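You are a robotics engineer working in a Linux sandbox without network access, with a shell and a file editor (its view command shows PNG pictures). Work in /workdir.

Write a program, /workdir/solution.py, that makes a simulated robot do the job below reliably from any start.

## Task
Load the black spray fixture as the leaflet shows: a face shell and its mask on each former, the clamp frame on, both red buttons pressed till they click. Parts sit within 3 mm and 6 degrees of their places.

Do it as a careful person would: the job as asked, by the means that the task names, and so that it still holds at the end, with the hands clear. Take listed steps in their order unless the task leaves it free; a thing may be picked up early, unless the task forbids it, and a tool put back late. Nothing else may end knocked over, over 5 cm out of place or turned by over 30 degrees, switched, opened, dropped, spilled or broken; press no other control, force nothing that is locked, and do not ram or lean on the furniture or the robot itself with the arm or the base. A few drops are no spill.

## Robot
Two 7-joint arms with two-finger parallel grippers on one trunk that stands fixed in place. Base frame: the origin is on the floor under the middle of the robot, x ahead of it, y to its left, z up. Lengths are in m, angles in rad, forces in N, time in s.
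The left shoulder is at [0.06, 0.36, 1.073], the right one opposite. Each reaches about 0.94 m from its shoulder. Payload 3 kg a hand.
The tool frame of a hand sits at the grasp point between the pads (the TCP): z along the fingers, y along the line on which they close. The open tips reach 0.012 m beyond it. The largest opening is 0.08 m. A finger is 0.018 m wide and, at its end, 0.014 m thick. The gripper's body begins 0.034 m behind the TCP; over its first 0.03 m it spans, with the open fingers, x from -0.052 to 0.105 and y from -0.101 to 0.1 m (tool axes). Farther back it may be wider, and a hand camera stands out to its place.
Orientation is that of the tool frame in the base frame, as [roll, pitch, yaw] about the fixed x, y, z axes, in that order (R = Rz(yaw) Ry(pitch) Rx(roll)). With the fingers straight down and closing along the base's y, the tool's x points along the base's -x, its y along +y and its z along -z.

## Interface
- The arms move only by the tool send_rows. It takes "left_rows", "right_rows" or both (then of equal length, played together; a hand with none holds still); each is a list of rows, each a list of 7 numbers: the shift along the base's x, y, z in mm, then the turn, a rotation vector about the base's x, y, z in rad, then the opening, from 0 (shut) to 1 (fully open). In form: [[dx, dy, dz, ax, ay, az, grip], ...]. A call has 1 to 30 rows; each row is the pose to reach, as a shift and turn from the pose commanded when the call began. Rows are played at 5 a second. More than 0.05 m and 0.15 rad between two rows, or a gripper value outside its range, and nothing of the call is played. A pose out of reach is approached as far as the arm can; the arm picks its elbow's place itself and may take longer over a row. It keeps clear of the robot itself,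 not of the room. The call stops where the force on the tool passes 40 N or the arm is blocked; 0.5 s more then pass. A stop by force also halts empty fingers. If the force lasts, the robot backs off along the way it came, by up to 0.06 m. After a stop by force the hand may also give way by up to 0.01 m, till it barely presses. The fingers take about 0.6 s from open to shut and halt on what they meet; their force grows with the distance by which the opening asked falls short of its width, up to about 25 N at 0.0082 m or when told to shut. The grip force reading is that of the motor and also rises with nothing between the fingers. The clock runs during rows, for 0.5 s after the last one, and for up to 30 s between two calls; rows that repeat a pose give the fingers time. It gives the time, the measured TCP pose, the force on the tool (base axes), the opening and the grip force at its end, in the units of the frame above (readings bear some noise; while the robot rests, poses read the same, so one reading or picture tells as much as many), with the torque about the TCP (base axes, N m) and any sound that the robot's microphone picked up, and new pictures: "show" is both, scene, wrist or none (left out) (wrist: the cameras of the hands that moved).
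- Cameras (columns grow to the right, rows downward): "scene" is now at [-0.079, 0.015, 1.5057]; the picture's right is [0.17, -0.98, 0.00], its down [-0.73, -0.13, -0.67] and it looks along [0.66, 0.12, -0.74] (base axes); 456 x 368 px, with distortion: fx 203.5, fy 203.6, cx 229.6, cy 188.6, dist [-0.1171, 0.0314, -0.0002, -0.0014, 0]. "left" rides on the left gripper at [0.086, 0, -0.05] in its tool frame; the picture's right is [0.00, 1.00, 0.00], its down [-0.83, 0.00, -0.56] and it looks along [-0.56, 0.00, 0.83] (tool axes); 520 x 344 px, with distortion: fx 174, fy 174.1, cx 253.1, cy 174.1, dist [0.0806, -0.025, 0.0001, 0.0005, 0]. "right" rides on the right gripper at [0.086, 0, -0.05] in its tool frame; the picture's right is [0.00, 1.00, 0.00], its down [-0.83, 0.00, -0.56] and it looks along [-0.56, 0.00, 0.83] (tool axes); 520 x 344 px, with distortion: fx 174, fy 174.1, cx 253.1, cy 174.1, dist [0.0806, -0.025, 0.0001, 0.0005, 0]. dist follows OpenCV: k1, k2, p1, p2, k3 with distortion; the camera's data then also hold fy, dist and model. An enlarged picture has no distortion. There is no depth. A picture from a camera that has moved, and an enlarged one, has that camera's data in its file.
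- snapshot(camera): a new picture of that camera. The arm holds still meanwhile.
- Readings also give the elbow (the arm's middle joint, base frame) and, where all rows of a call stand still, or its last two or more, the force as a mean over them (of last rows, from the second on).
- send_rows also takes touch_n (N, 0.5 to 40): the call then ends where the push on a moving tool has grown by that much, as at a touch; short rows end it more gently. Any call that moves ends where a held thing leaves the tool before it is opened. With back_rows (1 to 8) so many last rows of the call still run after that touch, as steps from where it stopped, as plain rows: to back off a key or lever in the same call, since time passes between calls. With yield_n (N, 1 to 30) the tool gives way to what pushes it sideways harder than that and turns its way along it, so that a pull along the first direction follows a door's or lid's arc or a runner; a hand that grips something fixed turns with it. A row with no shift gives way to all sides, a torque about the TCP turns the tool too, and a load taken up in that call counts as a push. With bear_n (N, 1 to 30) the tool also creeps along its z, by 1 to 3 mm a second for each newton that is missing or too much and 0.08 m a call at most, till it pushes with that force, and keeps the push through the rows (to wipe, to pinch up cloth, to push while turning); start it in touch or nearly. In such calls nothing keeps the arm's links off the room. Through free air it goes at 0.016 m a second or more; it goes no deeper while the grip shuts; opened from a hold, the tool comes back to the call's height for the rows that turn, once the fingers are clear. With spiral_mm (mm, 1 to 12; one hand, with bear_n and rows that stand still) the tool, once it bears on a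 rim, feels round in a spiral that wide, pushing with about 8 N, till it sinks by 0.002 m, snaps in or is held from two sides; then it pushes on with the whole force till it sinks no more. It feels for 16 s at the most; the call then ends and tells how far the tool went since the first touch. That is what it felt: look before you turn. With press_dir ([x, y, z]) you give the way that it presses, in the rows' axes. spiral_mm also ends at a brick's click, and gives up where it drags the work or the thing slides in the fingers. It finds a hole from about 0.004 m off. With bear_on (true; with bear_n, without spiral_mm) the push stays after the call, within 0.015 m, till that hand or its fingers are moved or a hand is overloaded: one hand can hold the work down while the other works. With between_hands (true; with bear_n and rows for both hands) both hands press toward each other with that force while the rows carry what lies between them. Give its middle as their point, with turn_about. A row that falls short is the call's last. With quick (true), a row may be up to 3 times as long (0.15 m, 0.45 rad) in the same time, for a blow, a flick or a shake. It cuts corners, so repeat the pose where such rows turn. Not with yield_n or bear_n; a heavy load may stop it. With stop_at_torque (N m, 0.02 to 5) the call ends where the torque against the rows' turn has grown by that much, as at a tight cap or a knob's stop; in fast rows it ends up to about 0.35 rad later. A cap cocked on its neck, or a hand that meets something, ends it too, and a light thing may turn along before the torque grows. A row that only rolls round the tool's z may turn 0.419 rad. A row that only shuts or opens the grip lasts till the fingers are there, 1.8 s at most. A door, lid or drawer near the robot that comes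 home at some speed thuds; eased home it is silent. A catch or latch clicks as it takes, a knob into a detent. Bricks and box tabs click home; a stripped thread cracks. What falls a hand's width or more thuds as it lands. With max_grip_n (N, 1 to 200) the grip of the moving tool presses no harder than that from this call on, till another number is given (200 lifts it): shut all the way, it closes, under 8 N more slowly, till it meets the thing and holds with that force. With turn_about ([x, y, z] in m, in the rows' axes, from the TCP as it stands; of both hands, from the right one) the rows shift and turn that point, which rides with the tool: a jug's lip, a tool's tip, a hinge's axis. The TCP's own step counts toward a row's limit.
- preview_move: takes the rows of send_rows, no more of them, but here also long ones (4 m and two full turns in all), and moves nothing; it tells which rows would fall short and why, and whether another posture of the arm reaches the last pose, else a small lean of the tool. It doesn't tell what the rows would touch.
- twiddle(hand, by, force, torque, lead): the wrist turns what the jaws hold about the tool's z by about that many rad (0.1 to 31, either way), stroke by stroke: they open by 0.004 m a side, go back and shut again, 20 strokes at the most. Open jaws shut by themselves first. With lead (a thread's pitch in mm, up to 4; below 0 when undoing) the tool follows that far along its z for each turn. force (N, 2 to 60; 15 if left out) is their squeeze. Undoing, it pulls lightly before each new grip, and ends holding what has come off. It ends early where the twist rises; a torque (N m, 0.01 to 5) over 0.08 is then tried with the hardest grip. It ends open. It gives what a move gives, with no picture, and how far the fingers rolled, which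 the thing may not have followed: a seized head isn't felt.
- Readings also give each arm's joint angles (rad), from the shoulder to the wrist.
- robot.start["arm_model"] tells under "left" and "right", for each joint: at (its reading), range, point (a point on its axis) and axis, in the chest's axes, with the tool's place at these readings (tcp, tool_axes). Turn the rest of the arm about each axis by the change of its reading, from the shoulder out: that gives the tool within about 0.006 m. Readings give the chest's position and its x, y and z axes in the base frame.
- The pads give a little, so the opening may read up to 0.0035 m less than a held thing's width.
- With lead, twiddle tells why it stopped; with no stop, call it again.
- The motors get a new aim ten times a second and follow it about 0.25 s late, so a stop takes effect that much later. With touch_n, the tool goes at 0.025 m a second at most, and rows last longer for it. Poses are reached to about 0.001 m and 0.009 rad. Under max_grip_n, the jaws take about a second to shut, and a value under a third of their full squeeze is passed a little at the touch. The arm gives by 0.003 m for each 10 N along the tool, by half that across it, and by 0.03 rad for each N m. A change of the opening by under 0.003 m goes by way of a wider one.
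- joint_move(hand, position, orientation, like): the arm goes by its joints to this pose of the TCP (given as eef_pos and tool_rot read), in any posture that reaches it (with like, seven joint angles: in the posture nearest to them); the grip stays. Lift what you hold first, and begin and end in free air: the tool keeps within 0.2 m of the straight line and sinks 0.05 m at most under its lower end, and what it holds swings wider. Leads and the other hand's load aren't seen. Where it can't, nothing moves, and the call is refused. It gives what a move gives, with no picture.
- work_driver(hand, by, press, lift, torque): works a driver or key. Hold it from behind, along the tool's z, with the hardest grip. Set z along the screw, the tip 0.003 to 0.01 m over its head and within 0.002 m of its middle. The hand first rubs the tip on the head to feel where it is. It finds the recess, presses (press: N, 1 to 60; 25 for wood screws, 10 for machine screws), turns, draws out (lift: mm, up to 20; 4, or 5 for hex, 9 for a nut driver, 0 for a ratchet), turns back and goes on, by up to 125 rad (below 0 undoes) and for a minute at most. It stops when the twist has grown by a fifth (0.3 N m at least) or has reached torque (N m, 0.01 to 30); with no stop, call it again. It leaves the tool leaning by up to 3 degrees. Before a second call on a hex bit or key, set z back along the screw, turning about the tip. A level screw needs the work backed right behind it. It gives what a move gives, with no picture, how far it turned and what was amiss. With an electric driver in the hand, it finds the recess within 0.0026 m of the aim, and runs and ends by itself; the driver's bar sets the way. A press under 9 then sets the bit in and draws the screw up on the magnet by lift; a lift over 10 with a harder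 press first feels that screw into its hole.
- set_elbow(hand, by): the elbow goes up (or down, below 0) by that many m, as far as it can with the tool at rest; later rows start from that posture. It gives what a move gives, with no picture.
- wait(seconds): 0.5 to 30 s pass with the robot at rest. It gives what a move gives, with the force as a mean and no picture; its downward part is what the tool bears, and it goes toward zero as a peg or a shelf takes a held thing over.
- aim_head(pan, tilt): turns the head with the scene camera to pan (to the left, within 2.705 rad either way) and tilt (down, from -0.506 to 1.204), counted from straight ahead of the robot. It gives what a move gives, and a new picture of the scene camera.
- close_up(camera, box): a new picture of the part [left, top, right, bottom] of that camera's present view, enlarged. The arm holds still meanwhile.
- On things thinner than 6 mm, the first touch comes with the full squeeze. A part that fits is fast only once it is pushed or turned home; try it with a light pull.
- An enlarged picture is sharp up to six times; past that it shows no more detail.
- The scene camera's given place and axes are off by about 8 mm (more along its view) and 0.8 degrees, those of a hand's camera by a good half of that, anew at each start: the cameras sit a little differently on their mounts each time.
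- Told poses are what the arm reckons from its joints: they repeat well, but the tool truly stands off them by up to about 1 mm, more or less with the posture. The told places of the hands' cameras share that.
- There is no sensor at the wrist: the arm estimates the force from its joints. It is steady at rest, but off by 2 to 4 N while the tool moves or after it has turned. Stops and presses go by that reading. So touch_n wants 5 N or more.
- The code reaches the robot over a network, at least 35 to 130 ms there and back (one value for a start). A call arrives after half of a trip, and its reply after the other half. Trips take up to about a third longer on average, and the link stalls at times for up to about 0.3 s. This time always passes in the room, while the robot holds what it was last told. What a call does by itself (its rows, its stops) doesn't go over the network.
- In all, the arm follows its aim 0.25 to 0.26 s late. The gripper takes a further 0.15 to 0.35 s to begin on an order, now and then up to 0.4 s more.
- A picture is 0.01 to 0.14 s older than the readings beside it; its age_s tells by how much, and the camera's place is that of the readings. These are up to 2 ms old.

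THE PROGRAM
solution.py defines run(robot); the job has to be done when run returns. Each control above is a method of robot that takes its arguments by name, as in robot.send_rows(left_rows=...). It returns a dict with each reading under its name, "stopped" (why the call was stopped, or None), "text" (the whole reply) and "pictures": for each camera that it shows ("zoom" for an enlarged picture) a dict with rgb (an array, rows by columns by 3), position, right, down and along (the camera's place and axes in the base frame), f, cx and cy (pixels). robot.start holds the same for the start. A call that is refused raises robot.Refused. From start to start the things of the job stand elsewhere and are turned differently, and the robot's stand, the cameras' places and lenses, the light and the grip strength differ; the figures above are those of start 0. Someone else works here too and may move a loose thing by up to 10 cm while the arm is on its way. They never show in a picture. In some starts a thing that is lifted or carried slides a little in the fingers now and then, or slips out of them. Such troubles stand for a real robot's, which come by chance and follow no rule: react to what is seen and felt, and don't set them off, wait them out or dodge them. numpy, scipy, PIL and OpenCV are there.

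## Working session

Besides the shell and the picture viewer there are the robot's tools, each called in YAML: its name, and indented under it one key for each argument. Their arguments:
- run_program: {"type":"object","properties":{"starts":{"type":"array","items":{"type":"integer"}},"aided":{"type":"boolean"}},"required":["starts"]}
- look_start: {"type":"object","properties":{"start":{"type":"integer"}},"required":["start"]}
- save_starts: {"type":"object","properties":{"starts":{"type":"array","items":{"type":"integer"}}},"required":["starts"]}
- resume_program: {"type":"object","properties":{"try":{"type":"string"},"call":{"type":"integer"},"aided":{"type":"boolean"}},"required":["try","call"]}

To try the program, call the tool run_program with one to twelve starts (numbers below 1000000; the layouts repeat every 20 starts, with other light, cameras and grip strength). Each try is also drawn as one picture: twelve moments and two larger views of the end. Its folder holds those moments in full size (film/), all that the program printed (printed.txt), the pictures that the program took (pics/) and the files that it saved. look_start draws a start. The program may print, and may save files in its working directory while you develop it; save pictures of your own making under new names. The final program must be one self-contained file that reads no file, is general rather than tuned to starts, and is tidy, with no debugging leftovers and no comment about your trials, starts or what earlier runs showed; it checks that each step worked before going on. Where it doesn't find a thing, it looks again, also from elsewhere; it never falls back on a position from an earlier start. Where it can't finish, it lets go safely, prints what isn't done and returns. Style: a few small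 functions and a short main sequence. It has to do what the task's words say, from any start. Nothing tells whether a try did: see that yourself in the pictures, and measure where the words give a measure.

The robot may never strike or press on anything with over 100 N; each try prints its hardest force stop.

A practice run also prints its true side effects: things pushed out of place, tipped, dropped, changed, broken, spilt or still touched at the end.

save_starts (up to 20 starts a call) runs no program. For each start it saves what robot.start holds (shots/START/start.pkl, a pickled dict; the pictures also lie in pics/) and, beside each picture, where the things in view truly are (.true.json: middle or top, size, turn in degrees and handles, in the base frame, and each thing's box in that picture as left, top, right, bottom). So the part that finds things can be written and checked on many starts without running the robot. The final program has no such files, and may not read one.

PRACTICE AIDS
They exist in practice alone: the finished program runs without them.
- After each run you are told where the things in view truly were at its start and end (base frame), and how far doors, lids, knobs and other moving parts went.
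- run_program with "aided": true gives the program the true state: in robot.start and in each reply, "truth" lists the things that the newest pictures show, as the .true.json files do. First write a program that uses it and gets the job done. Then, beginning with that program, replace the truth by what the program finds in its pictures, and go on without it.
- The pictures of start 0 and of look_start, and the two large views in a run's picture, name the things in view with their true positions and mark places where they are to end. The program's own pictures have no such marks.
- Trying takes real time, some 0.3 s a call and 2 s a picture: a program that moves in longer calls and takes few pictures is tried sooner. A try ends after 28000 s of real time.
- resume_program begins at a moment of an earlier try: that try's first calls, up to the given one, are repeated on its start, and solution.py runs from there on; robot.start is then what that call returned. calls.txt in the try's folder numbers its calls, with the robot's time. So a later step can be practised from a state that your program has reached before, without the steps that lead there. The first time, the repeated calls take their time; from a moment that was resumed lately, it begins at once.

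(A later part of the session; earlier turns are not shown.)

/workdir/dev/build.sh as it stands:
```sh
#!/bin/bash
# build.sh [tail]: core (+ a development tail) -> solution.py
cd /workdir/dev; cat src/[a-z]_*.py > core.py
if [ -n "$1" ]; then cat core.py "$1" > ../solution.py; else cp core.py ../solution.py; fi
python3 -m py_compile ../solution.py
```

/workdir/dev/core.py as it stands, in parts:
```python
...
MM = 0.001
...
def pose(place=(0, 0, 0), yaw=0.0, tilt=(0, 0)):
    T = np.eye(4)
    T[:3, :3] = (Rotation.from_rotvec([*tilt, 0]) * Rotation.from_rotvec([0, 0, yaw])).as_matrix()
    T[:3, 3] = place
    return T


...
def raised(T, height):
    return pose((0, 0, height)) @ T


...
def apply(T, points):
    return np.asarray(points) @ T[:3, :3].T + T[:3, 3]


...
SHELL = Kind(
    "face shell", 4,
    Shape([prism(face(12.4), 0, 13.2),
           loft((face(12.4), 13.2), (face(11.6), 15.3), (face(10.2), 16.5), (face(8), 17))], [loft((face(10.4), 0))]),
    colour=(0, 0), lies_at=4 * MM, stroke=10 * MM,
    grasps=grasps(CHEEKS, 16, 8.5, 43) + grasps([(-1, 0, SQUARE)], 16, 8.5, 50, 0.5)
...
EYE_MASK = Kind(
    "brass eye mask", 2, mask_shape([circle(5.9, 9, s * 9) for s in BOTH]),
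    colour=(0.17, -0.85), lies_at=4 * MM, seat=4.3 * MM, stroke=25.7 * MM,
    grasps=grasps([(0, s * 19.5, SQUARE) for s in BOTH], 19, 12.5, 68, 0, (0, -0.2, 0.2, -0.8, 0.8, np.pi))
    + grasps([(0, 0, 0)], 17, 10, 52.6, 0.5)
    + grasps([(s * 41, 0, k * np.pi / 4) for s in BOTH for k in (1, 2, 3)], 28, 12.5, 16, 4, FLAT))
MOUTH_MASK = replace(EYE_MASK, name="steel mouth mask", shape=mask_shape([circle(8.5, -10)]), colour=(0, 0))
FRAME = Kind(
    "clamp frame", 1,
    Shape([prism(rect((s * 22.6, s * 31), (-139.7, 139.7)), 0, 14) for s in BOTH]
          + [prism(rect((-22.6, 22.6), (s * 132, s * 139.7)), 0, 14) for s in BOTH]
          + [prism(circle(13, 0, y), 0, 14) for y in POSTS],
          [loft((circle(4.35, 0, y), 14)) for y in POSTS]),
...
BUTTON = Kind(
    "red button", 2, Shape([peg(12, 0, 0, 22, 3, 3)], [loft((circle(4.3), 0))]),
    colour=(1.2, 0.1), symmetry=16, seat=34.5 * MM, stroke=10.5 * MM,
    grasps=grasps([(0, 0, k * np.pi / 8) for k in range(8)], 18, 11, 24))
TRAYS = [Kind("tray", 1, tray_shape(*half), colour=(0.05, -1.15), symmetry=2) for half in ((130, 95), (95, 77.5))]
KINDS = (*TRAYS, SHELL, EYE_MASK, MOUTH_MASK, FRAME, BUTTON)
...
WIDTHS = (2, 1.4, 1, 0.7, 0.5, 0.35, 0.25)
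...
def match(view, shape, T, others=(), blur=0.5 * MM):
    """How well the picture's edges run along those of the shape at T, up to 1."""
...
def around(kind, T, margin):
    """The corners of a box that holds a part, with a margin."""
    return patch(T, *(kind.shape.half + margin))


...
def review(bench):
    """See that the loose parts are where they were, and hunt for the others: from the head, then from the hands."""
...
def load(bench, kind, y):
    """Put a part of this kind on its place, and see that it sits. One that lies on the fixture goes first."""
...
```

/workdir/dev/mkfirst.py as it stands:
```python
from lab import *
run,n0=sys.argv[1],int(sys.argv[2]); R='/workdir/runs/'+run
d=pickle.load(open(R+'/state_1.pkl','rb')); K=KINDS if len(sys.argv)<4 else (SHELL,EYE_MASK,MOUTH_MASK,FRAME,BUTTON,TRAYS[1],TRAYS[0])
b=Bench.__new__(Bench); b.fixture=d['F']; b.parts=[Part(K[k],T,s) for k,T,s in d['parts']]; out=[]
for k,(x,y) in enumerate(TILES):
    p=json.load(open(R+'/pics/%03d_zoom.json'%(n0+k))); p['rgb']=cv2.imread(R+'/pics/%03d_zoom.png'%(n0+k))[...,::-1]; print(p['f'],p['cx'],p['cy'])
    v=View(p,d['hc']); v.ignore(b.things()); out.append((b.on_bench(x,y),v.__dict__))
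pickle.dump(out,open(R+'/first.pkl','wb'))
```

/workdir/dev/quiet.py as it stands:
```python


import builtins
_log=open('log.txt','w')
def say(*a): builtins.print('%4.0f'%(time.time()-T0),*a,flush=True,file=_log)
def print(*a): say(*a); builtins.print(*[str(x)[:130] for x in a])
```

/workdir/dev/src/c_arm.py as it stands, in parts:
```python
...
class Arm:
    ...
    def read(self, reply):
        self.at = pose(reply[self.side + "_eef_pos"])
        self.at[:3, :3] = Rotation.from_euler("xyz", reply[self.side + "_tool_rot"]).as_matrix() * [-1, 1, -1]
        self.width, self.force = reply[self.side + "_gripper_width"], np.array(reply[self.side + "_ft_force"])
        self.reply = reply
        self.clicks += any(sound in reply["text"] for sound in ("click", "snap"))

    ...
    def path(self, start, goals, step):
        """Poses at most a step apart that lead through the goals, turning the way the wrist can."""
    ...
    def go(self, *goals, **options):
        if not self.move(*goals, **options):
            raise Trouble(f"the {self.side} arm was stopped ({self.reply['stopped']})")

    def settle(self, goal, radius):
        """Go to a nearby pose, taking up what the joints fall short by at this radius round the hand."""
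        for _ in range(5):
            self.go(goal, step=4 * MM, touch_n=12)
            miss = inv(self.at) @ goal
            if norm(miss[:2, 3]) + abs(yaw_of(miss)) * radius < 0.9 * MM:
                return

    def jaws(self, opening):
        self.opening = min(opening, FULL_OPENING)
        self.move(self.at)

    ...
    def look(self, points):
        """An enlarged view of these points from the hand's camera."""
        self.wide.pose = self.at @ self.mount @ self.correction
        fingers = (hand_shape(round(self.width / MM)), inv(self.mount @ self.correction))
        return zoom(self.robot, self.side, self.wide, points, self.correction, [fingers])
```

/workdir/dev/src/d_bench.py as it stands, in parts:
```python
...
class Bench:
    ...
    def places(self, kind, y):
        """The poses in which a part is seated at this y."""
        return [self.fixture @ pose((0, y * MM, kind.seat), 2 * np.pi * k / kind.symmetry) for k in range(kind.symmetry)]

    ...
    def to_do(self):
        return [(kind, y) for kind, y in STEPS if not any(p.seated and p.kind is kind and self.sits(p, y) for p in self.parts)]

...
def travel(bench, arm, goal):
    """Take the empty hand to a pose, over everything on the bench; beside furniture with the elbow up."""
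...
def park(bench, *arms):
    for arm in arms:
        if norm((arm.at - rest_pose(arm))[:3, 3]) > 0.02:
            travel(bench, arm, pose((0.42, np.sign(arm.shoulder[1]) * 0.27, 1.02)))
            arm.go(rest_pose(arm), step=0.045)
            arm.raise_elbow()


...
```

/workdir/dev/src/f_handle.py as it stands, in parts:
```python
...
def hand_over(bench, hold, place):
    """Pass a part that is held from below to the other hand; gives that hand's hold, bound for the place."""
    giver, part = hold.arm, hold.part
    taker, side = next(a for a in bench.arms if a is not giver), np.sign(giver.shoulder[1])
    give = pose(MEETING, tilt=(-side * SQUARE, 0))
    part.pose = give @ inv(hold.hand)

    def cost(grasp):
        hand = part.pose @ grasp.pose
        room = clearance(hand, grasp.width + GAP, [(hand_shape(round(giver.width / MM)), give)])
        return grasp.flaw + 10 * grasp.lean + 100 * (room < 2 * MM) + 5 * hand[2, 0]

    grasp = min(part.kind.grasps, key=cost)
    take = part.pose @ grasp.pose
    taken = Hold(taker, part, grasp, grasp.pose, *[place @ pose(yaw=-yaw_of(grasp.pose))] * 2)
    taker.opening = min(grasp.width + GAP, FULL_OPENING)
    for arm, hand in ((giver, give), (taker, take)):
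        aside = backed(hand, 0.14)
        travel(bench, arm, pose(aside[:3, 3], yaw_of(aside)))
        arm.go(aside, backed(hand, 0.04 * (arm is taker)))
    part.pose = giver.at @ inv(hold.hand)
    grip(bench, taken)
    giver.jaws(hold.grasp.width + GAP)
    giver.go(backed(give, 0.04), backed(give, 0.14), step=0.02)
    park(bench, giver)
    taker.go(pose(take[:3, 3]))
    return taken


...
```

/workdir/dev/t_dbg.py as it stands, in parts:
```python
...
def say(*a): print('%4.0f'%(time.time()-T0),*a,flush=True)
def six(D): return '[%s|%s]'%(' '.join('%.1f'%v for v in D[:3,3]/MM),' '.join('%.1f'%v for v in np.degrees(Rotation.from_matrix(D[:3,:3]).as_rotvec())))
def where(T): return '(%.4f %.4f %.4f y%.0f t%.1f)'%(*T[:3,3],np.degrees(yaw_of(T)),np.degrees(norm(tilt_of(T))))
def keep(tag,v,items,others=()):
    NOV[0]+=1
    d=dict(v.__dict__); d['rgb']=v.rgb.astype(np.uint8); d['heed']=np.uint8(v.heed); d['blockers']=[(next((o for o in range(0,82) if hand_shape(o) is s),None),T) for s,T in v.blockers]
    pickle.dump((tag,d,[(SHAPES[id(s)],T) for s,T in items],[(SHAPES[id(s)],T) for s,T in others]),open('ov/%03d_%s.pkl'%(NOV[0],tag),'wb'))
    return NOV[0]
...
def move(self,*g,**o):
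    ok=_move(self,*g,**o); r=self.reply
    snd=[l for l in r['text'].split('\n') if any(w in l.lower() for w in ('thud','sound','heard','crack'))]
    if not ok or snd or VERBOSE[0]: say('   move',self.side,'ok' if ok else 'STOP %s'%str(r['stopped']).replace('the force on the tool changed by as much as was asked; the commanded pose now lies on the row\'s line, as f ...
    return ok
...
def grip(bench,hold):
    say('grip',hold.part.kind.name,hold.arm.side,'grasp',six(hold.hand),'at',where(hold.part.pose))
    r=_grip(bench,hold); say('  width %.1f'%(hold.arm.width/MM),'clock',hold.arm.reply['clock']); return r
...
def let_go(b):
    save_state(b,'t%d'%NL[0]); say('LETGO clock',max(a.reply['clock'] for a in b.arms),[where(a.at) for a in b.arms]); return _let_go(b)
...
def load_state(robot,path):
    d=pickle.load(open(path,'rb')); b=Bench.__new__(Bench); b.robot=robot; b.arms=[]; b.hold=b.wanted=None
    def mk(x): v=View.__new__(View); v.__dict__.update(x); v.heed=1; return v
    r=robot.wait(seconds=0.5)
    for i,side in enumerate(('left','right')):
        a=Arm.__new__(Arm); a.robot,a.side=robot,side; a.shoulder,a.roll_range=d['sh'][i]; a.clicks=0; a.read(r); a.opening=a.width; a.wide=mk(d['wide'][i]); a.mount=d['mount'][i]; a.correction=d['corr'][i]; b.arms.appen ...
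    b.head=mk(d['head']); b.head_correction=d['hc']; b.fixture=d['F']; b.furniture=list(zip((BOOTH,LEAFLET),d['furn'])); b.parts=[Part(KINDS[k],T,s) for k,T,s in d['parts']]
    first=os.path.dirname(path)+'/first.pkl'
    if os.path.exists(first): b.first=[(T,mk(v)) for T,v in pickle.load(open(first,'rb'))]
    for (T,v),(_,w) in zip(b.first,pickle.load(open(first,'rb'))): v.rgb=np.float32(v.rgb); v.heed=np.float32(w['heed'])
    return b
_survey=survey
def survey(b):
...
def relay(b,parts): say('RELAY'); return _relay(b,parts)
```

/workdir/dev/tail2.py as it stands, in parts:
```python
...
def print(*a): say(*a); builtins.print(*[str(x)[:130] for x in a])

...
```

```bash
cd /workdir/runs/013_start4; ls; ls pics | grep png | tr '\n' ' ' | cut -c1-900; echo; sed -n 40,60p calls.txt | tr '\n' ';'; echo; sed -n 150,170p calls.txt | tr '\n' ';'; tail -25 printed.txt | cut -c1-200; for n in 44 45 46 47 48 49 50 51 52 53 54; do f=pics/0${n}_zoom.json; [ -f $f ] && python3 -c "import json;d=json.load(open('$f'));print($n,d['f'],d['cx'],d['cy'])"; done
```

```text
calls.txt
film
film.png
ov
pics
printed.txt
solution.py
state_0.pkl
state_1.pkl
state_2.pkl
state_3.pkl
state_4.pkl
000_left.png 000_right.png 000_scene.png 008_scene.png 009_zoom.png 011_zoom.png 014_zoom.png 016_zoom.png 019_zoom.png 021_zoom.png 028_zoom.png 030_zoom.png 033_zoom.png 035_zoom.png 038_zoom.png 043_zoom.png 044_zoom.png 045_zoom.png 046_zoom.png 047_zoom.png 048_zoom.png 049_zoom.png 050_zoom.png 051_zoom.png 052_zoom.png 053_zoom.png 054_zoom.png 055_zoom.png 056_zoom.png 058_zoom.png 059_zoom.png 060_zoom.png 061_zoom.png 062_zoom.png 063_zoom.png 064_zoom.png 066_zoom.png 070_zoom.png 072_zoom.png 080_zoom.png 083_zoom.png 092_zoom.png 099_zoom.png 101_zoom.png 108_zoom.png 111_zoom.png 121_zoom.png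 129_zoom.png 131_zoom.png 138_zoom.png 140_zoom.png 150_zoom.png 156_zoom.png 158_zoom.png 165_zoom.png 167_zoom.png 177_zoom.png 185_zoom.png 187_zoom.png 

40 54.8 s close_up;41 54.9 s close_up;42 55.0 s close_up;43 55.0 s close_up;44 56.3 s close_up;45 56.5 s close_up;46 56.6 s close_up;47 56.8 s close_up;48 59.0 s close_up;49 59.3 s close_up;50 61.4 s close_up;51 61.7 s close_up;52 63.3 s close_up;53 63.9 s close_up;54 64.0 s close_up;55 64.9 s close_up;56 66.3 s close_up;57 72.3 s send_rows;58 74.4 s send_rows;59 74.4 s close_up;60 76.2 s send_rows;
150 199.6 s close_up;151 203.0 s send_rows;152 204.7 s send_rows;153 205.7 s set_elbow;154 211.1 s send_rows;155 215.1 s send_rows;156 215.1 s close_up;157 217.1 s send_rows;158 217.2 s close_up;159 218.7 s send_rows;160 220.8 s send_rows;161 222.5 s send_rows;162 223.8 s send_rows;163 226.2 s send_rows; 329 [34] spot brass eye mask (0.6132 0.3978 0.7542 y2 t0.4) d[0.4 0.3 0.2|-0.2 -0.0 -0.1] m0.87
 333 [35] spot brass eye mask (0.6134 0.3983 0.7540 y2 t0.0) d[0.1 0.4 -0.2|0.5 0.0 -0.0] m0.87
 333 pick brass eye mask left grasp [0.0 19.5 19.0|-0.0 -0.0 -90.0] at (0.6134 0.3983 0.7540 y2 t0.0)
 341   width 67.5
 344    move left STOP stopped in row 9 (left hand): the held thing left the tool; the commanded pose is now the measured one miss [-45.1 5.7 20.8|0.0 -0.4 0.5] F [-0.1 -1.3  0.8] w0.0 
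Traceback (most recent call last):
  File "solution.py", line 938, in run
    seat(b,hold)
    ~~~~^^^^^^^^
  File "solution.py", line 844, in seat
    cruise(bench, arm, raised(hold.goal, kind.stroke + 15 * MM) @ hold.grasp)
    ~~~~~~^^^^^^^^^^^^^^^^^^^^^^^^^^^^^^^^^^^^^^^^^^^^^^^^^^^^^^^^^^^^^^^^^^^
  File "solution.py", line 761, in cruise
    travel(bench, arm, goal, bench.fixture[2, 3] + CRUISE, 0.03)
    ~~~~~~^^^^^^^^^^^^^^^^^^^^^^^^^^^^^^^^^^^^^^^^^^^^^^^^^^^^^^
  File "solution.py", line 564, in travel
    arm.go(start, *max(turned, key=room), end, goal, step=step)
    ~~~~~~^^^^^^^^^^^^^^^^^^^^^^^^^^^^^^^^^^^^^^^^^^^^^^^^^^^^^
  File "solution.py", line 481, in go
    raise Trouble(f"the {self.side} arm was stopped ({self.reply['stopped']})")
<run_path>.Trouble: the left arm was stopped (stopped in row 9 (left hand): the held thing left the tool; the commanded pose is now the measured one)
44 507.3 547.5 291.6
45 508.3 183.9 326.0
46 768.9 2.1 53.1
47 818.7 312.1 68.7
48 725.7 539.3 101.1
49 969.5 -28.0 263.4
50 1024.0 277.3 286.8
51 926.6 520.9 294.7
52 1297.9 -78.4 78.8
53 1304.0 -67.0 162.9
54 1277.0 -163.1 71.1
```

```bash
cd /workdir/dev; grep -n "TILES\|patch(T, 0.2\|for x in (-0.14" ../runs/013_start4/solution.py | head; python3 - <<'E'
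import pickle
from core import *
OLD=(SHELL,EYE_MASK,MOUTH_MASK,FRAME,BUTTON,TRAYS[1],TRAYS[0])
for n in (0,4):
    d=pickle.load(open('/workdir/runs/013_start4/state_%d.pkl'%n,'rb')); print(d.keys())
    for k,T,s in d['parts']: print(OLD[k].name,T[:3,3].round(3),s)
    d['parts']=[(KINDS.index(OLD[k]),T,s) for k,T,s in d['parts']]
    pickle.dump(d,open('/workdir/runs/013_start4/state_n%d.pkl'%n,'wb'))
E
sed -i "s#R+'/state_1.pkl'#R+'/'+(sys.argv[3] if len(sys.argv)>3 else 'state_1')+'.pkl'#; s#K=KINDS if len.*#K=KINDS#" mkfirst.py; python3 mkfirst.py 013_start4 46 state_n0
```

```text
640:TILES = [(x, y) for x in (-0.14, 0.17) for y in (-0.29, 0.01, 0.31)]     # beside the fixture, covering the bench
690:    tiles = [(T, look(patch(T, 0.2, 0.21))) for T in (bench.on_bench(x, y) for x, y in TILES)]
dict_keys(['F', 'furn', 'corr', 'hc', 'head', 'parts', 'mount', 'wide', 'sh', 'clock'])
face shell [ 0.51  -0.162  0.754] False
face shell [ 0.593 -0.162  0.754] False
face shell [ 0.51  -0.23   0.754] False
face shell [ 0.592 -0.23   0.754] False
brass eye mask [0.732 0.481 0.754] False
brass eye mask [0.613 0.398 0.754] False
steel mouth mask [0.747 0.393 0.754] False
steel mouth mask [0.597 0.515 0.754] False
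clamp frame [0.697 0.125 0.762] False
red button [ 0.696 -0.232  0.75 ] False
red button [ 0.693 -0.078  0.75 ] False
tray [ 0.551 -0.196  0.75 ] False
tray [0.671 0.439 0.751] False
dict_keys(['F', 'furn', 'corr', 'hc', 'head', 'parts', 'mount', 'wide', 'sh', 'clock'])
face shell [0.59  0.065 0.762] True
face shell [ 0.59  -0.003  0.762] True
face shell [0.59  0.201 0.762] True
face shell [0.59  0.133 0.762] True
brass eye mask [0.732 0.481 0.754] False
brass eye mask [0.613 0.398 0.754] False
steel mouth mask [0.747 0.393 0.754] False
steel mouth mask [0.597 0.515 0.754] False
clamp frame [0.697 0.125 0.762] False
red button [ 0.695 -0.232  0.75 ] False
red button [ 0.692 -0.078  0.75 ] False
tray [ 0.549 -0.196  0.75 ] False
tray [0.671 0.439 0.751] False
768.9 2.1 53.1
818.7 312.1 68.7
725.7 539.3 101.1
969.5 -28.0 263.4
1024.0 277.3 286.8
926.6 520.9 294.7
```

```bash
cd /workdir/dev; cat > t_e.py <<'E'

def run(robot):
    b=load_state(robot,'/workdir/runs/013_start4/state_n4.pkl'); b.wanted=b.parts[5]
    let_go(b); review(b)
    b.parts.remove(b.parts[[p.kind for p in b.parts].index(EYE_MASK)]) if 0 else None
    stray=b.parts[-1]; parts=relay(b,[stray])
    say('relayed',where(parts[0].pose))
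    for kind,y in b.to_do()[:2]: load(b,kind,y)
    let_go(b)
E
cat t_dbg.py quiet.py t_e.py > tail2.py; ./build.sh tail2.py
```

```text
(no output)
```

resume_program:
  try: "013_start4"
  call: 163

```text
start 4: the program crashed; ended at 312 s after 40 calls; force stops 0; side effects: face mask is still touched; picture: runs/021_start4/film.png
truly, at the start (base frame, m): white face shell middle [0.509, -0.161, 0.762], turned -78.0 degrees; brass eye mask middle [0.613, 0.398, 0.765], turned -87.0 degrees; white face shell middle [0.509, -0.229, 0.762], turned -105.0 degrees; brass eye mask middle [0.732, 0.481, 0.765], turned -92.0 degrees; white face shell middle [0.591, -0.161, 0.762], turned -98.0 degrees; steel mouth mask middle [0.597, 0.515, 0.765], turned -86.0 degrees; white face shell middle [0.591, -0.229, 0.762], turned -70.0 degrees; steel mouth mask middle [0.747, 0.393, 0.765], turned -88.0 degrees; blue clamp frame middle [0.697, 0.125, 0.769], turned -91.0 degrees; red clamp button middle [0.696, -0.231, 0.761], turned 137.0 degrees; red clamp button middle [0.692, -0.077, 0.761], turned -128.0 degrees; steel paint mask with 9 windows middle [0.4, 0.2, 0.76], turned -104.0 degrees; wooden rest middle [0.697, 0.125, 0.756], turned -91.0 degrees; tray of face shells middle [0.551, -0.195, 0.757], turned -90.0 degrees; steel paint mask with 15 windows middle [0.41, 0.45, 0.761], turned -84.0 degrees; tray of face masks middle [0.673, 0.439, 0.757], turned -90.0 degrees
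truly, at the end (base frame, m): white face shell middle [0.589, 0.066, 0.77], turned -90.0 degrees; brass eye mask middle [0.477, -0.016, 0.926], turned 177.0 degrees; white face shell middle [0.589, 0.202, 0.77], turned -91.0 degrees; brass eye mask middle [0.732, 0.481, 0.765], turned -93.0 degrees; white face shell middle [0.589, -0.002, 0.77], turned -90.0 degrees; steel mouth mask middle [0.598, 0.516, 0.765], turned -86.0 degrees; steel mouth mask middle [0.747, 0.393, 0.765], turned -88.0 degrees; blue clamp frame middle [0.697, 0.125, 0.769], turned -91.0 degrees; red clamp button middle [0.692, -0.077, 0.761], turned -128.0 degrees; tray of face shells middle [0.551, -0.195, 0.757], turned -90.0 degrees; steel paint mask with 9 windows middle [0.4, 0.2, 0.76], turned -104.0 degrees; wooden rest middle [0.697, 0.125, 0.756], turned -91.0 degrees; masking leaflet middle [0.91, -0.039, 0.883], turned -97.0 degrees
truly, parts that move: fan speed knob of the right fume booth turns from 0 (shut) to 120 (open) degrees: 0 at the start, 0 to 0 on the way, 0 at the end; red stop button of the right fume booth slides from 0 (shut) to 4 (open) mm: -0 at the start, -0 to -0 on the way, -0 at the end; green start button of the right fume booth slides from 0 (shut) to 4 (open) mm: -0 at the start, -0 to -0 on the way, -0 at the end
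Traceback (most recent call last):
  File "solution.py", line 1286, in run
    stray=b.parts[-1]; parts=relay(b,[stray])
                             ~~~~~^^^^^^^^^^^
  File "solution.py", line 1274, in relay
    def relay(b,parts): say('RELAY'); return _relay(b,parts)
                                             ~~~~~~^^^^^^^^^
  File "solution.py", line 1108, in relay
    set_down(bench, hand_over(bench, hold, place) if hold.grasp.lean > 1 else hold)
                    ~~~~~~~~~^^^^^^^^^^^^^^^^^^^^
  File "solution.py", line 1075, in hand_over
    grip(bench, taken)
    ~~~~^^^^^^^^^^^^^^
  File "solution.py", line 1220, in grip
    r=_grip(bench,hold); say('  width %.1f'%(hold.arm.width/MM),'clock',hold.arm.reply['clock']); return r
  File "solution.py", line 972, in grip
    raise Trouble(f"a finger met something beside the {hold.part.kind.name}")
<run_path>.Trouble: a finger met something beside the brass eye mask
```

```bash
cd /workdir/runs/021_start4; cut -c1-250 log.txt | grep -v "^ *[0-9]* \[[0-9]\] spot"
```

```text
   4 LETGO clock 227.2 ['(0.5951 0.2691 0.8472 y-89 t0.3)', '(0.3300 -0.4803 1.1233 y-0 t0.1)']
  23 HUNT brass eye mask head
  75   tiles [9, 10, 11, 12, 13, 14]
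 100 [15, 16]   place (0.6196 0.3245 0.7740 y4 t161.4) 0.73@161/4 0.41@29/5 0.40@30/5 0.31@30/-177 0.27@24/179 0.24@153/117 0.21@147/-126 0.20@173/29
 100   hunted ['(0.6196 0.3245 0.7740 y4 t161.4)']
 100 RELAY
 113 [17] spot brass eye mask (0.6189 0.3254 0.7743 y3 t161.5) d[-0.6 -0.9 0.0|-0.1 0.1 0.1] m0.77
 117 [18] spot brass eye mask (0.6187 0.3259 0.7743 y3 t161.5) d[-0.2 -0.4 0.1|0.0 0.1 0.2] m0.70
 117 grip brass eye mask left grasp [-41.0 -0.0 -3.0|166.3 68.9 -0.0] at (0.6187 0.3259 0.7743 y3 t161.5)
 122    move left STOP stopped in row 9 (left hand): touch miss [0.7 0.9 2.3|0.2 0.2 0.1] F [-0.7  0.2  1.7] w24.0 
 126   width 15.0 clock 294.1
 150 grip brass eye mask right grasp [0.0 0.0 17.0|0.0 0.0 0.0] at (0.4799 -0.0053 0.9309 y-44 t90.3)
 155    move right STOP stopped in row 7 (right hand): touch miss [0.2 -0.1 9.5|-0.1 -0.1 -0.1] F [ 1.4  0.8 -0.5] w60.9 
```

View /workdir/runs/021_start4/film.png

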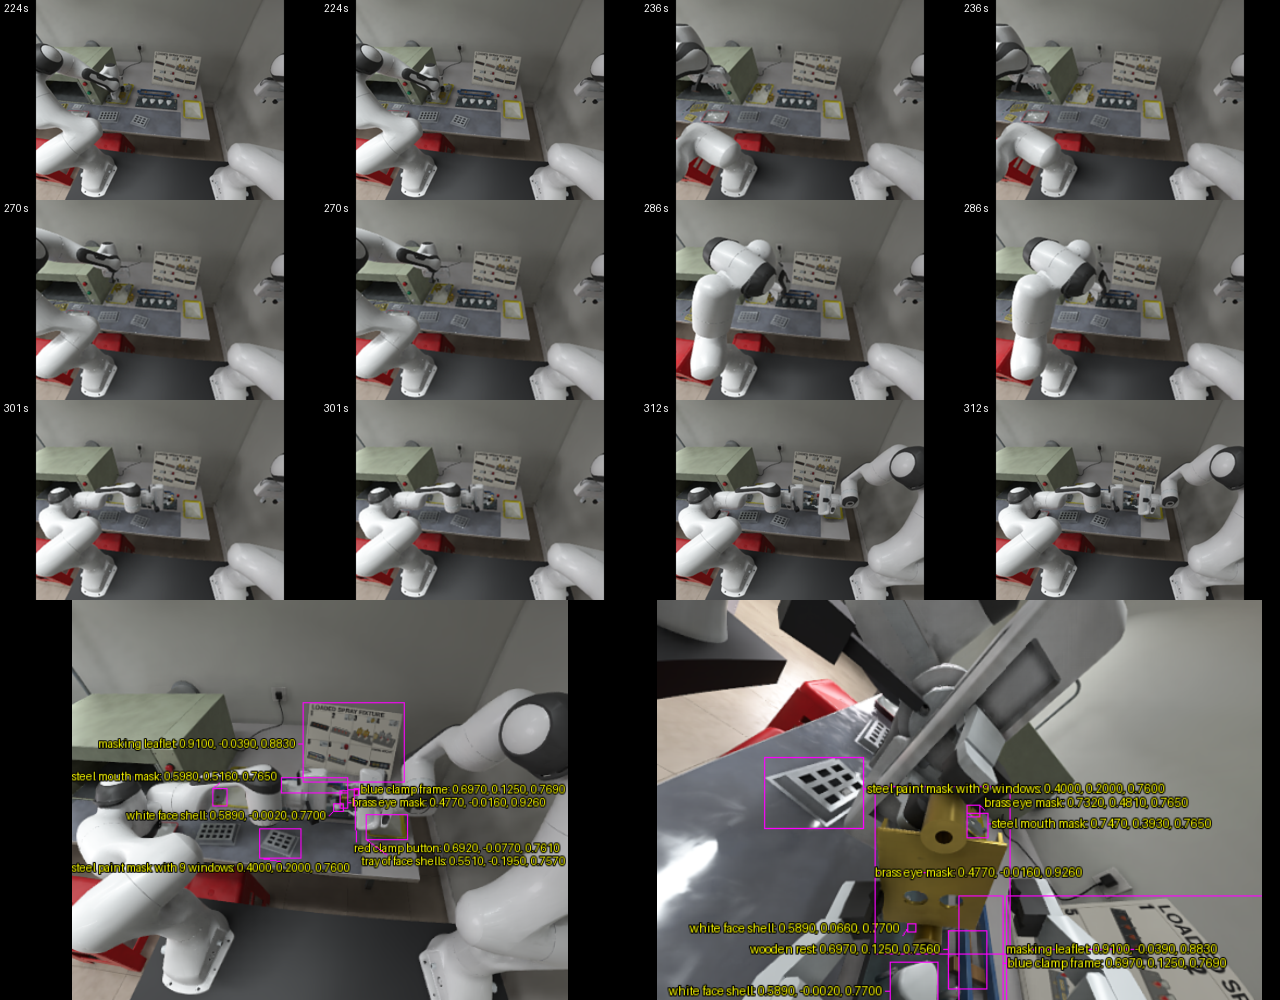

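```bash
cd /workdir/dev; python3 - <<'E'
p='src/f_handle.py'; s=open(p).read()
s=s.replace('''    part.pose = giver.at @ inv(hold.hand)
    grip(bench, taken)
''','''    guess = giver.at @ inv(hold.hand)
    views = [arm.look(around(part.kind, guess, 15 * MM)) for arm in (giver, taker)]
    part.pose, _ = locate(part.kind.shape, views, guess, (4 * MM, 3 * MM, 0.1, 0.15), (5, 4, 3, 3, *WIDTHS))
    grip(bench, taken)
''')
s=s.replace("    taker.go(pose(take[:3, 3]))\n","    taker.go(pose(taker.at[:3, 3]))\n")
open(p,'w').write(s)
p='t_dbg.py'; s=open(p).read()
s+='''_hand_over=hand_over
def hand_over(b,hold,place):
    global locate
    L=locate
    def locate(shape,views,guess,*a,**k):
        T,f=L(shape,views,guess,*a,**k); say([keep('ho',v,[(shape,T)]) for v in views],'  handover fit',six(inv(guess)@T),'%.2f'%f,[round(float(match(v,shape,T)),2) for v in views]); return T,f
    try: return _hand_over(b,hold,place)
    finally: locate=L
'''
open(p,'w').write(s)
E
cat t_dbg.py quiet.py t_e.py > tail2.py; ./build.sh tail2.py
```

```text
(no output)
```

resume_program:
  try: "013_start4"
  call: 163

```text
start 4: the program ran to its end; ended at 414 s after 96 calls; force stops 0; side effects: none; picture: runs/022_start4/film.png
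truly, at the start (base frame, m): white face shell middle [0.509, -0.161, 0.762], turned -78.0 degrees; brass eye mask middle [0.613, 0.398, 0.765], turned -87.0 degrees; white face shell middle [0.509, -0.229, 0.762], turned -105.0 degrees; brass eye mask middle [0.732, 0.481, 0.765], turned -92.0 degrees; white face shell middle [0.591, -0.161, 0.762], turned -98.0 degrees; steel mouth mask middle [0.597, 0.515, 0.765], turned -86.0 degrees; white face shell middle [0.591, -0.229, 0.762], turned -70.0 degrees; steel mouth mask middle [0.747, 0.393, 0.765], turned -88.0 degrees; blue clamp frame middle [0.697, 0.125, 0.769], turned -91.0 degrees; red clamp button middle [0.696, -0.231, 0.761], turned 137.0 degrees; red clamp button middle [0.692, -0.077, 0.761], turned -128.0 degrees; steel paint mask with 9 windows middle [0.4, 0.2, 0.76], turned -104.0 degrees; wooden rest middle [0.697, 0.125, 0.756], turned -91.0 degrees; tray of face shells middle [0.551, -0.195, 0.757], turned -90.0 degrees; steel paint mask with 15 windows middle [0.41, 0.45, 0.761], turned -84.0 degrees; tray of face masks middle [0.673, 0.439, 0.757], turned -90.0 degrees
truly, at the end (base frame, m): white face shell middle [0.589, 0.066, 0.77], turned -90.0 degrees; brass eye mask middle [0.59, 0.202, 0.777], turned -90.0 degrees; white face shell middle [0.589, 0.202, 0.77], turned -91.0 degrees; brass eye mask middle [0.59, 0.134, 0.777], turned -90.0 degrees; white face shell middle [0.589, -0.002, 0.77], turned -90.0 degrees; steel mouth mask middle [0.597, 0.515, 0.765], turned -86.0 degrees; white face shell middle [0.589, 0.134, 0.77], turned -90.0 degrees; steel mouth mask middle [0.747, 0.393, 0.765], turned -88.0 degrees; blue clamp frame middle [0.697, 0.125, 0.769], turned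 -91.0 degrees; red clamp button middle [0.696, -0.231, 0.761], turned 137.0 degrees; red clamp button middle [0.692, -0.077, 0.761], turned -128.0 degrees; green start button of the right fume booth middle [0.508, 0.604, 0.898], slid to -0.0 (shut 0.0, open 0.004); steel paint mask with 15 windows middle [0.41, 0.45, 0.761], turned -84.0 degrees; fan speed knob of the right fume booth middle [0.505, 0.598, 0.82], turned to 0.0 degrees (shut 0.0, open 120.0); small red tray middle [0.368, 0.71, 0.764], turned -86.0 degrees
truly, parts that move: fan speed knob of the right fume booth turns from 0 (shut) to 120 (open) degrees: 0 at the start, 0 to 0 on the way, 0 at the end; red stop button of the right fume booth slides from 0 (shut) to 4 (open) mm: -0 at the start, -0 to -0 on the way, -0 at the end; green start button of the right fume booth slides from 0 (shut) to 4 (open) mm: -0 at the start, -0 to -0 on the way, -0 at the end
```

```bash
cd /workdir/runs/022_start4; cut -c1-250 log.txt | grep -v "^ *[0-9]* \[[0-9]\] spot" | tail -n +6
```

```text
 102 RELAY
 114 [17] spot brass eye mask (0.6198 0.3255 0.7731 y0 t162.0) d[0.1 -0.8 -0.0|-0.1 0.1 -0.0] m0.79
 117 [18] spot brass eye mask (0.6196 0.3253 0.7731 y0 t162.1) d[-0.2 0.2 -0.0|-0.1 0.0 -0.0] m0.71
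 118 grip brass eye mask left grasp [-41.0 -0.0 -3.0|166.3 68.9 -0.0] at (0.6196 0.3253 0.7731 y0 t162.1)
 124   width 15.3 clock 292.8
 147 [19, 20]   handover fit [-0.1 -2.6 2.1|3.4 -3.3 -0.6] 0.56 [0.29, 0.8]
 147 grip brass eye mask right grasp [0.0 0.0 17.0|0.0 0.0 0.0] at (0.4774 -0.0052 0.9280 y-50 t90.2)
 154   width 52.2 clock 313.2
 183    move right STOP stopped in row 11 (right hand): touch miss [1.2 0.1 5.7|-0.0 -0.2 -0.2] F [0.  2.1 0.2] w51.9 
 186 relayed (0.4009 -0.0006 0.7531 y-0 t0.0)
 186 LOAD 1 brass eye mask 102 clock 338.3
 197 [21] spot brass eye mask (0.3985 -0.0005 0.7531 y-1 t0.0) d[-2.5 0.1 0.0|-0.0 -0.0 -0.7] m0.92
 200 [22] spot brass eye mask (0.3983 -0.0006 0.7532 y-1 t0.1) d[-0.2 -0.1 0.1|-0.1 -0.0 -0.0] m0.88
 200 grip brass eye mask left grasp [0.0 19.5 19.0|-0.0 -0.0 -90.0] at (0.3983 -0.0006 0.7532 y-1 t0.1)
 205   width 67.5 clock 356.7
 214 [23]   meas shift [1.0 -0.3 0.2|0.3 -0.2 -0.2] part-goal [-0.2 -0.7 32.4|0.0 -0.3 -0.4] m 0.77/0.69
 216   before lower [0.4 0.6 27.8|0.0 0.1 -0.0]
 222   lower True [0.0 0.2 -0.1|-0.1 0.1 -0.0] F [ 0.9 -0.2  2.1]
 225 [24] spot brass eye mask (0.5903 0.2024 0.7663 y0 t0.1) d[0.6 1.0 -0.1|-0.1 -0.0 0.1] m0.79
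 225 LOAD 2 brass eye mask 34 clock 371.9
 234 [25] spot brass eye mask (0.7327 0.4802 0.7539 y-3 t0.1) d[-2.7 -3.7 -0.2|-0.1 -0.1 -0.0] m0.86
 237 [26] spot brass eye mask (0.7325 0.4802 0.7539 y-3 t0.0) d[-0.2 -0.1 -0.2|-0.0 -0.0 -0.0] m0.73
 237 grip brass eye mask left grasp [0.0 -19.5 19.0|0.0 0.0 90.0] at (0.7325 0.4802 0.7539 y-3 t0.0)
 243   width 67.5 clock 389.1
 253 [27]   meas shift [0.2 0.3 0.2|-0.3 0.2 0.6] part-goal [-0.4 0.2 33.3|-0.4 -0.5 0.5] m 0.81/0.73
 254   before lower [-0.2 -0.3 28.5|0.0 0.0 -0.1]
 260   lower True [0.3 -0.1 0.1|0.0 0.0 -0.1] F [0.5 1.6 3.2]
 264 [28] spot brass eye mask (0.5904 0.1334 0.7660 y-0 t0.1) d[0.7 0.0 -0.4|-0.1 -0.0 -0.3] m0.88
 264 LETGO clock 405.4 ['(0.5907 0.1137 0.8184 y89 t0.4)', '(0.3306 -0.4804 1.1220 y0 t0.1)']
```

```bash
cd /workdir/runs; for r in 016_start5 016_start10 016_start13 016_start0 016_start1; do echo == $r; sed -n '/LOAD.*red button/,$p' $r/log.txt | grep -v "spot\|grip\|width\|meas\|LOAD" | cut -c1-170 | sed 's/stopped in row//' | grep -v "ok miss.*w[0-9.]* $"; done; tail -22 016_start13/calls.txt | tr '\n' ';'; ls 016_start13/*.pkl
```

```text
== 016_start5
 736    move right STOP  10 (right hand): touch miss [-0.3 0.5 5.9|-0.3 -0.3 0.1] F [-0.2  0.6  0.4] w22.9 
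 779   before lower [-0.7 0.3 12.5|0.0 -0.0 -0.2]
 786   lower True [0.0 -0.0 -0.1|0.0 0.2 -0.1] F [-3.9 -0.7  1.4]
 788    move left ok miss [-0.1 0.1 0.1|0.0 -0.1 -0.1] F [-0.4 -0.5 -1.8] w31.7 ['heard: snap']
 794    move left STOP  9 (left hand): touch miss [0.1 0.5 13.8|0.0 -0.1 0.1] F [-1.4 -1.   2.3] w0.0 
 822   before lower [-0.2 0.2 12.6|-0.3 -0.1 0.2]
 827   lower True [-0.4 -0.0 0.1|-0.3 0.1 -0.3] F [-5.6 -1.5  3.1]
 837    move right STOP  9 (right hand): touch miss [-0.4 -0.2 12.8|0.2 0.0 0.0] F [ 1.5  0.7 -0.7] w0.0 ['heard: snap']
 842 Done.
== 016_start10
 702   before lower [0.7 0.2 13.7|0.3 -0.2 -0.4]
 707   lower True [-0.2 -0.1 -0.2|-0.1 0.1 0.0] F [-3.  -1.4  2.8]
 716    move right STOP  10 (right hand): touch miss [0.0 1.2 12.3|0.0 -0.0 -0.0] F [-0.4 -0.9 -0.2] w0.0 ['heard: snap']
 744   before lower [-0.3 -0.3 13.6|-0.4 -0.2 0.0]
 750   lower True [-0.3 0.2 0.2|0.0 0.3 0.0] F [-2.8 -1.6  1.2]
 751    move right ok miss [0.2 -0.0 -1.0|0.0 -0.0 0.0] F [-1.5 -1.1 -0.9] w31.9 ['heard: snap']
 760    move right STOP  9 (right hand): touch miss [0.2 0.4 12.8|0.1 0.1 0.0] F [-1.4  0.6  2.8] w0.0 
 765 Done.
== 016_start13
 843   before lower [0.2 0.3 13.6|0.0 0.2 -0.3]
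 848   lower True [0.0 0.2 -0.0|0.0 -0.1 0.1] F [-1.  -2.7  2.7]
 857    move left STOP  7 (left hand): touch miss [0.0 -0.0 12.0|-0.0 -0.2 0.0] F [-1.1  0.2  1.9] w0.0 ['heard: snap']
 889   before lower [-0.3 0.2 13.2|-0.3 0.1 -0.3]
 894   lower True [0.1 0.2 0.3|0.0 -0.1 -0.0] F [-1.3  0.   2.6]
 902    move right STOP  9 (right hand): touch miss [-0.5 0.3 12.6|0.0 -0.0 -0.0] F [-0.5  0.1  1.1] w0.0 ['heard: snap']
 908 Done.
== 016_start0
 773    move right STOP  10 (right hand): touch miss [0.2 0.1 6.1|0.1 0.1 0.0] F [-0.7 -1.7  0.7] w22.8 
 810   before lower [0.7 -0.5 13.0|0.3 -0.3 -0.2]
 817   lower True [-0.1 0.2 0.2|-0.1 0.1 -0.2] F [-2.8  0.3  3. ]
 828    move left STOP  8 (left hand): touch miss [-0.2 -0.3 13.3|-0.0 -0.0 0.0] F [-0.4 -0.1  1.3] w0.0 ['heard: snap']
 860   before lower [-0.2 -0.8 13.1|-0.2 -0.3 0.0]
 864   lower True [-0.0 0.4 0.3|0.0 -0.1 0.1] F [-2.5 -1.3  2.6]
 874    move right STOP  9 (right hand): touch miss [-0.1 0.2 13.0|-0.1 0.3 -0.1] F [ 0.  -0.2 -1.8] w0.0 ['heard: snap']
 881 Done.
== 016_start1
 717    move right STOP  11 (right hand): touch miss [1.0 -0.6 6.2|-0.1 -0.1 0.1] F [ 0.7  0.8 -0.7] w23.4 
 753   before lower [-0.4 0.6 13.2|0.1 0.3 0.0]
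 758   lower True [-0.0 -0.3 -0.2|-0.3 -0.2 0.1] F [-2.8  2.   5.2]
 768    move left STOP  8 (left hand): touch miss [-0.5 0.1 12.6|-0.2 0.1 -0.0] F [ 0.7 -1.9 -0.6] w0.0 ['heard: snap']
 799   before lower [0.1 -0.5 13.4|-0.0 -0.3 0.1]
 802    move right STOP  7 (right hand): touch miss [0.1 0.1 2.5|-0.0 0.3 -0.4] F [-1.2 -1.8 -0.1] w23.0 
 802   lower False [0.0 0.1 8.0|-0.0 0.3 -0.4] F [-1.2 -1.8 -0.1]
 809   before lower [0.1 0.2 13.8|0.0 -0.3 0.2]
 813   lower True [-0.0 0.2 0.5|0.1 -0.0 -0.2] F [-1.7  1.2  5. ]
 822    move right STOP  11 (right hand): touch miss [0.1 0.2 12.2|0.3 0.3 -0.1] F [0.3 0.  0.6] w0.0 ['heard: snap']
 829 Done.
316 488.9 s close_up;317 490.6 s send_rows;318 490.7 s close_up;319 492.0 s send_rows;320 494.3 s send_rows;321 495.5 s send_rows;322 500.5 s send_rows;323 501.8 s send_rows;324 501.9 s close_up;325 502.9 s send_rows;326 504.9 s send_rows;327 506.2 s send_rows;328 507.4 s send_rows;329 509.0 s send_rows;330 509.1 s close_up;331 511.1 s send_rows;332 512.1 s send_rows;333 514.5 s send_rows;334 515.7 s send_rows;335 518.6 s send_rows;336 520.4 s send_rows;337 521.6 s set_elbow;016_start13/state_1.pkl
016_start13/state_10.pkl
016_start13/state_11.pkl
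016_start13/state_12.pkl
016_start13/state_13.pkl
016_start13/state_14.pkl
016_start13/state_2.pkl
016_start13/state_3.pkl
016_start13/state_4.pkl
016_start13/state_5.pkl
016_start13/state_6.pkl
016_start13/state_7.pkl
016_start13/state_8.pkl
016_start13/state_9.pkl
016_start13/state_t11.pkl
016_start13/state_t2.pkl
016_start13/state_t4.pkl
```

```bash
cd /workdir/dev; cat > t_e.py <<'E'

def run(robot):
    b=load_state(robot,'/workdir/runs/016_start13/state_14.pkl'); b.parts=[p for p in b.parts if p.seated or p.kind in TRAYS]
    def truth(tag,arm):
        r=robot.snapshot(camera=arm.side)
        say(tag,[{k:v for k,v in t.items() if k not in('box','size')} for t in r.get('truth',[]) if 'clamp button' in str(t) or 'clamp frame' in str(t)])
    VERBOSE[0]=1
    for arm,y in ((b.arms[1],-152),(b.arms[0],152)):
        park(b,*(a for a in b.arms if a is not arm))
        B=b.places(BUTTON,y)[0]; top=pose(apply(B,(0,0,34*MM)),0); arm.jaws(0); travel(b,arm,raised(top,0.03)); truth('before',arm)
        arm.settle(raised(top,4*MM),0); arm.move(raised(top,-14*MM),step=1.0*MM,touch_n=25); truth('pressed',arm); arm.move(raised(top,20*MM),step=0.01); truth('after',arm)
        arm.jaws(0.032); g=pose(apply(B,(0,0,22*MM)),0); arm.move(g,step=0.004); truth('round',arm); arm.jaws(0); truth('gripped',arm)
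        for k in range(6):
            arm.move(raised(arm.at,1.2*MM)); truth('pull%d'%k,arm)
        arm.jaws(0.032); arm.move(raised(top,0.03))
E
cat t_dbg.py quiet.py t_e.py > tail2.py; ./build.sh tail2.py
```

```text
(no output)
```

resume_program:
  try: "016_start13"
  call: 334
  aided: true

```text
start 13: the program crashed; ended at 517 s after 1 calls; force stops 0; side effects: none; picture: runs/023_start13/film.png
truly, at the start (base frame, m): white face shell middle [0.308, -0.158, 0.762], turned -84.0 degrees; brass eye mask middle [0.571, 0.36, 0.765], turned -66.0 degrees; white face shell middle [0.301, -0.225, 0.762], turned -111.0 degrees; brass eye mask middle [0.652, 0.48, 0.765], turned -71.0 degrees; white face shell middle [0.39, -0.166, 0.762], turned -104.0 degrees; steel mouth mask middle [0.541, 0.439, 0.765], turned -72.0 degrees; white face shell middle [0.383, -0.234, 0.762], turned -76.0 degrees; steel mouth mask middle [0.682, 0.402, 0.765], turned -67.0 degrees; blue clamp frame middle [0.597, 0.087, 0.769], turned -84.0 degrees; red clamp button middle [0.597, -0.177, 0.761], turned -115.0 degrees; red clamp button middle [0.648, -0.254, 0.761], turned -133.0 degrees; steel paint mask with 9 windows middle [0.3, 0.2, 0.76], turned -104.0 degrees; wooden rest middle [0.597, 0.087, 0.756], turned -84.0 degrees; tray of face shells middle [0.347, -0.196, 0.757], turned -96.0 degrees
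truly, at the end (base frame, m): white face shell middle [0.489, 0.066, 0.77], turned -89.0 degrees; brass eye mask middle [0.49, 0.202, 0.777], turned -90.0 degrees; white face shell middle [0.489, 0.134, 0.77], turned -90.0 degrees; brass eye mask middle [0.49, 0.134, 0.777], turned -90.0 degrees; white face shell middle [0.489, -0.002, 0.77], turned -89.0 degrees; steel mouth mask middle [0.49, -0.002, 0.777], turned -90.0 degrees; white face shell middle [0.489, 0.202, 0.77], turned -90.0 degrees; steel mouth mask middle [0.49, 0.066, 0.777], turned -90.0 degrees; blue clamp frame middle [0.49, 0.099, 0.788], turned -90.0 degrees; red clamp button middle [0.49, 0.252, 0.806], turned -116.0 degrees; red clamp button middle [0.49, -0.052, 0.808], turned -138.0 degrees; red stop button of the right fume booth middle [0.408, 0.598, 0.985], slid to -0.0 (shut 0.0, open 0.004); wooden rest middle [0.597, 0.087, 0.756], turned -84.0 degrees; tray of face shells middle [0.347, -0.196, 0.757], turned -96.0 degrees; green start button of the right fume booth middle [0.408, 0.604, 0.898], slid to -0.0 (shut 0.0, open 0.004); masking leaflet middle [0.822, -0.003, 0.883], turned -88.0 degrees
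truly, parts that move: red stop button of the right fume booth slides from 0 (shut) to 4 (open) mm: -0 at the start, -0 to -0 on the way, -0 at the end; green start button of the right fume booth slides from 0 (shut) to 4 (open) mm: -0 at the start, -0 to -0 on the way, -0 at the end; fan speed knob of the right fume booth turns from 0 (shut) to 120 (open) degrees: 0 at the start, 0 to 0 on the way, 0 at the end
Traceback (most recent call last):
  File "solution.py", line 1293, in run
    b=load_state(robot,'/workdir/runs/016_start13/state_14.pkl'); b.parts=[p for p in b.parts if p.seated or p.kind in TRAYS]
  File "solution.py", line 1248, in load_state
    for (T,v),(_,w) in zip(b.first,pickle.load(open(first,'rb'))): v.rgb=np.float32(v.rgb); v.heed=np.float32(w['heed'])
                           ^^^^^^^
AttributeError: 'Bench' object has no attribute 'first'
```

```bash
cd /workdir/runs/023_start13; cut -c1-330 log.txt | head -70
```

```text
(no output)
```

```bash
cd /workdir/dev; python3 - <<'E'
p='t_dbg.py'; s=open(p).read()
a=s.index("    if os.path.exists(first): b.first="); b=s.index("    return b\n_survey")
s=s[:a]+'''    b.first=[]
    for T,w in (pickle.load(open(first,'rb')) if os.path.exists(first) else []):
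        v=mk(w); v.rgb=np.float32(v.rgb); v.heed=np.float32(w['heed']); b.first.append((T,v))
'''+s[b:]
open(p,'w').write(s)
E
cat t_dbg.py quiet.py t_e.py > tail2.py; ./build.sh tail2.py
```

```text
(no output)
```

resume_program:
  try: "016_start13"
  call: 334
  aided: true

```text
start 13: the program ran to its end; ended at 571 s after 58 calls; force stops 0; side effects: none; picture: runs/024_start13/film.png
truly, at the start (base frame, m): white face shell middle [0.308, -0.158, 0.762], turned -84.0 degrees; brass eye mask middle [0.571, 0.36, 0.765], turned -66.0 degrees; white face shell middle [0.301, -0.225, 0.762], turned -111.0 degrees; brass eye mask middle [0.652, 0.48, 0.765], turned -71.0 degrees; white face shell middle [0.39, -0.166, 0.762], turned -104.0 degrees; steel mouth mask middle [0.541, 0.439, 0.765], turned -72.0 degrees; white face shell middle [0.383, -0.234, 0.762], turned -76.0 degrees; steel mouth mask middle [0.682, 0.402, 0.765], turned -67.0 degrees; blue clamp frame middle [0.597, 0.087, 0.769], turned -84.0 degrees; red clamp button middle [0.597, -0.177, 0.761], turned -115.0 degrees; red clamp button middle [0.648, -0.254, 0.761], turned -133.0 degrees; steel paint mask with 9 windows middle [0.3, 0.2, 0.76], turned -104.0 degrees; wooden rest middle [0.597, 0.087, 0.756], turned -84.0 degrees; tray of face shells middle [0.347, -0.196, 0.757], turned -96.0 degrees
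truly, at the end (base frame, m): white face shell middle [0.489, 0.066, 0.77], turned -89.0 degrees; brass eye mask middle [0.49, 0.202, 0.777], turned -90.0 degrees; white face shell middle [0.489, 0.134, 0.77], turned -90.0 degrees; brass eye mask middle [0.49, 0.134, 0.777], turned -90.0 degrees; steel mouth mask middle [0.49, -0.002, 0.777], turned -90.0 degrees; white face shell middle [0.489, 0.202, 0.77], turned -90.0 degrees; steel mouth mask middle [0.49, 0.066, 0.777], turned -90.0 degrees; blue clamp frame middle [0.49, 0.099, 0.788], turned -90.0 degrees; red clamp button middle [0.49, 0.252, 0.808], turned -116.0 degrees; red clamp button middle [0.49, -0.052, 0.808], turned -138.0 degrees; steel paint mask with 9 windows middle [0.3, 0.2, 0.76], turned -104.0 degrees; wooden rest middle [0.597, 0.087, 0.756], turned -84.0 degrees; tray of face masks middle [0.611, 0.42, 0.757], turned -69.0 degrees; steel paint mask with 15 windows middle [0.31, 0.45, 0.761], turned -84.0 degrees; fan speed knob of the right fume booth middle [0.405, 0.598, 0.82], turned to 0.0 degrees (shut 0.0, open 120.0); green start button of the right fume booth middle [0.408, 0.604, 0.898], slid to -0.0 (shut 0.0, open 0.004)
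truly, parts that move: red stop button of the right fume booth slides from 0 (shut) to 4 (open) mm: -0 at the start, -0 to -0 on the way, -0 at the end; green start button of the right fume booth slides from 0 (shut) to 4 (open) mm: -0 at the start, -0 to -0 on the way, -0 at the end; fan speed knob of the right fume booth turns from 0 (shut) to 120 (open) degrees: 0 at the start, 0 to 0 on the way, 0 at the end
```

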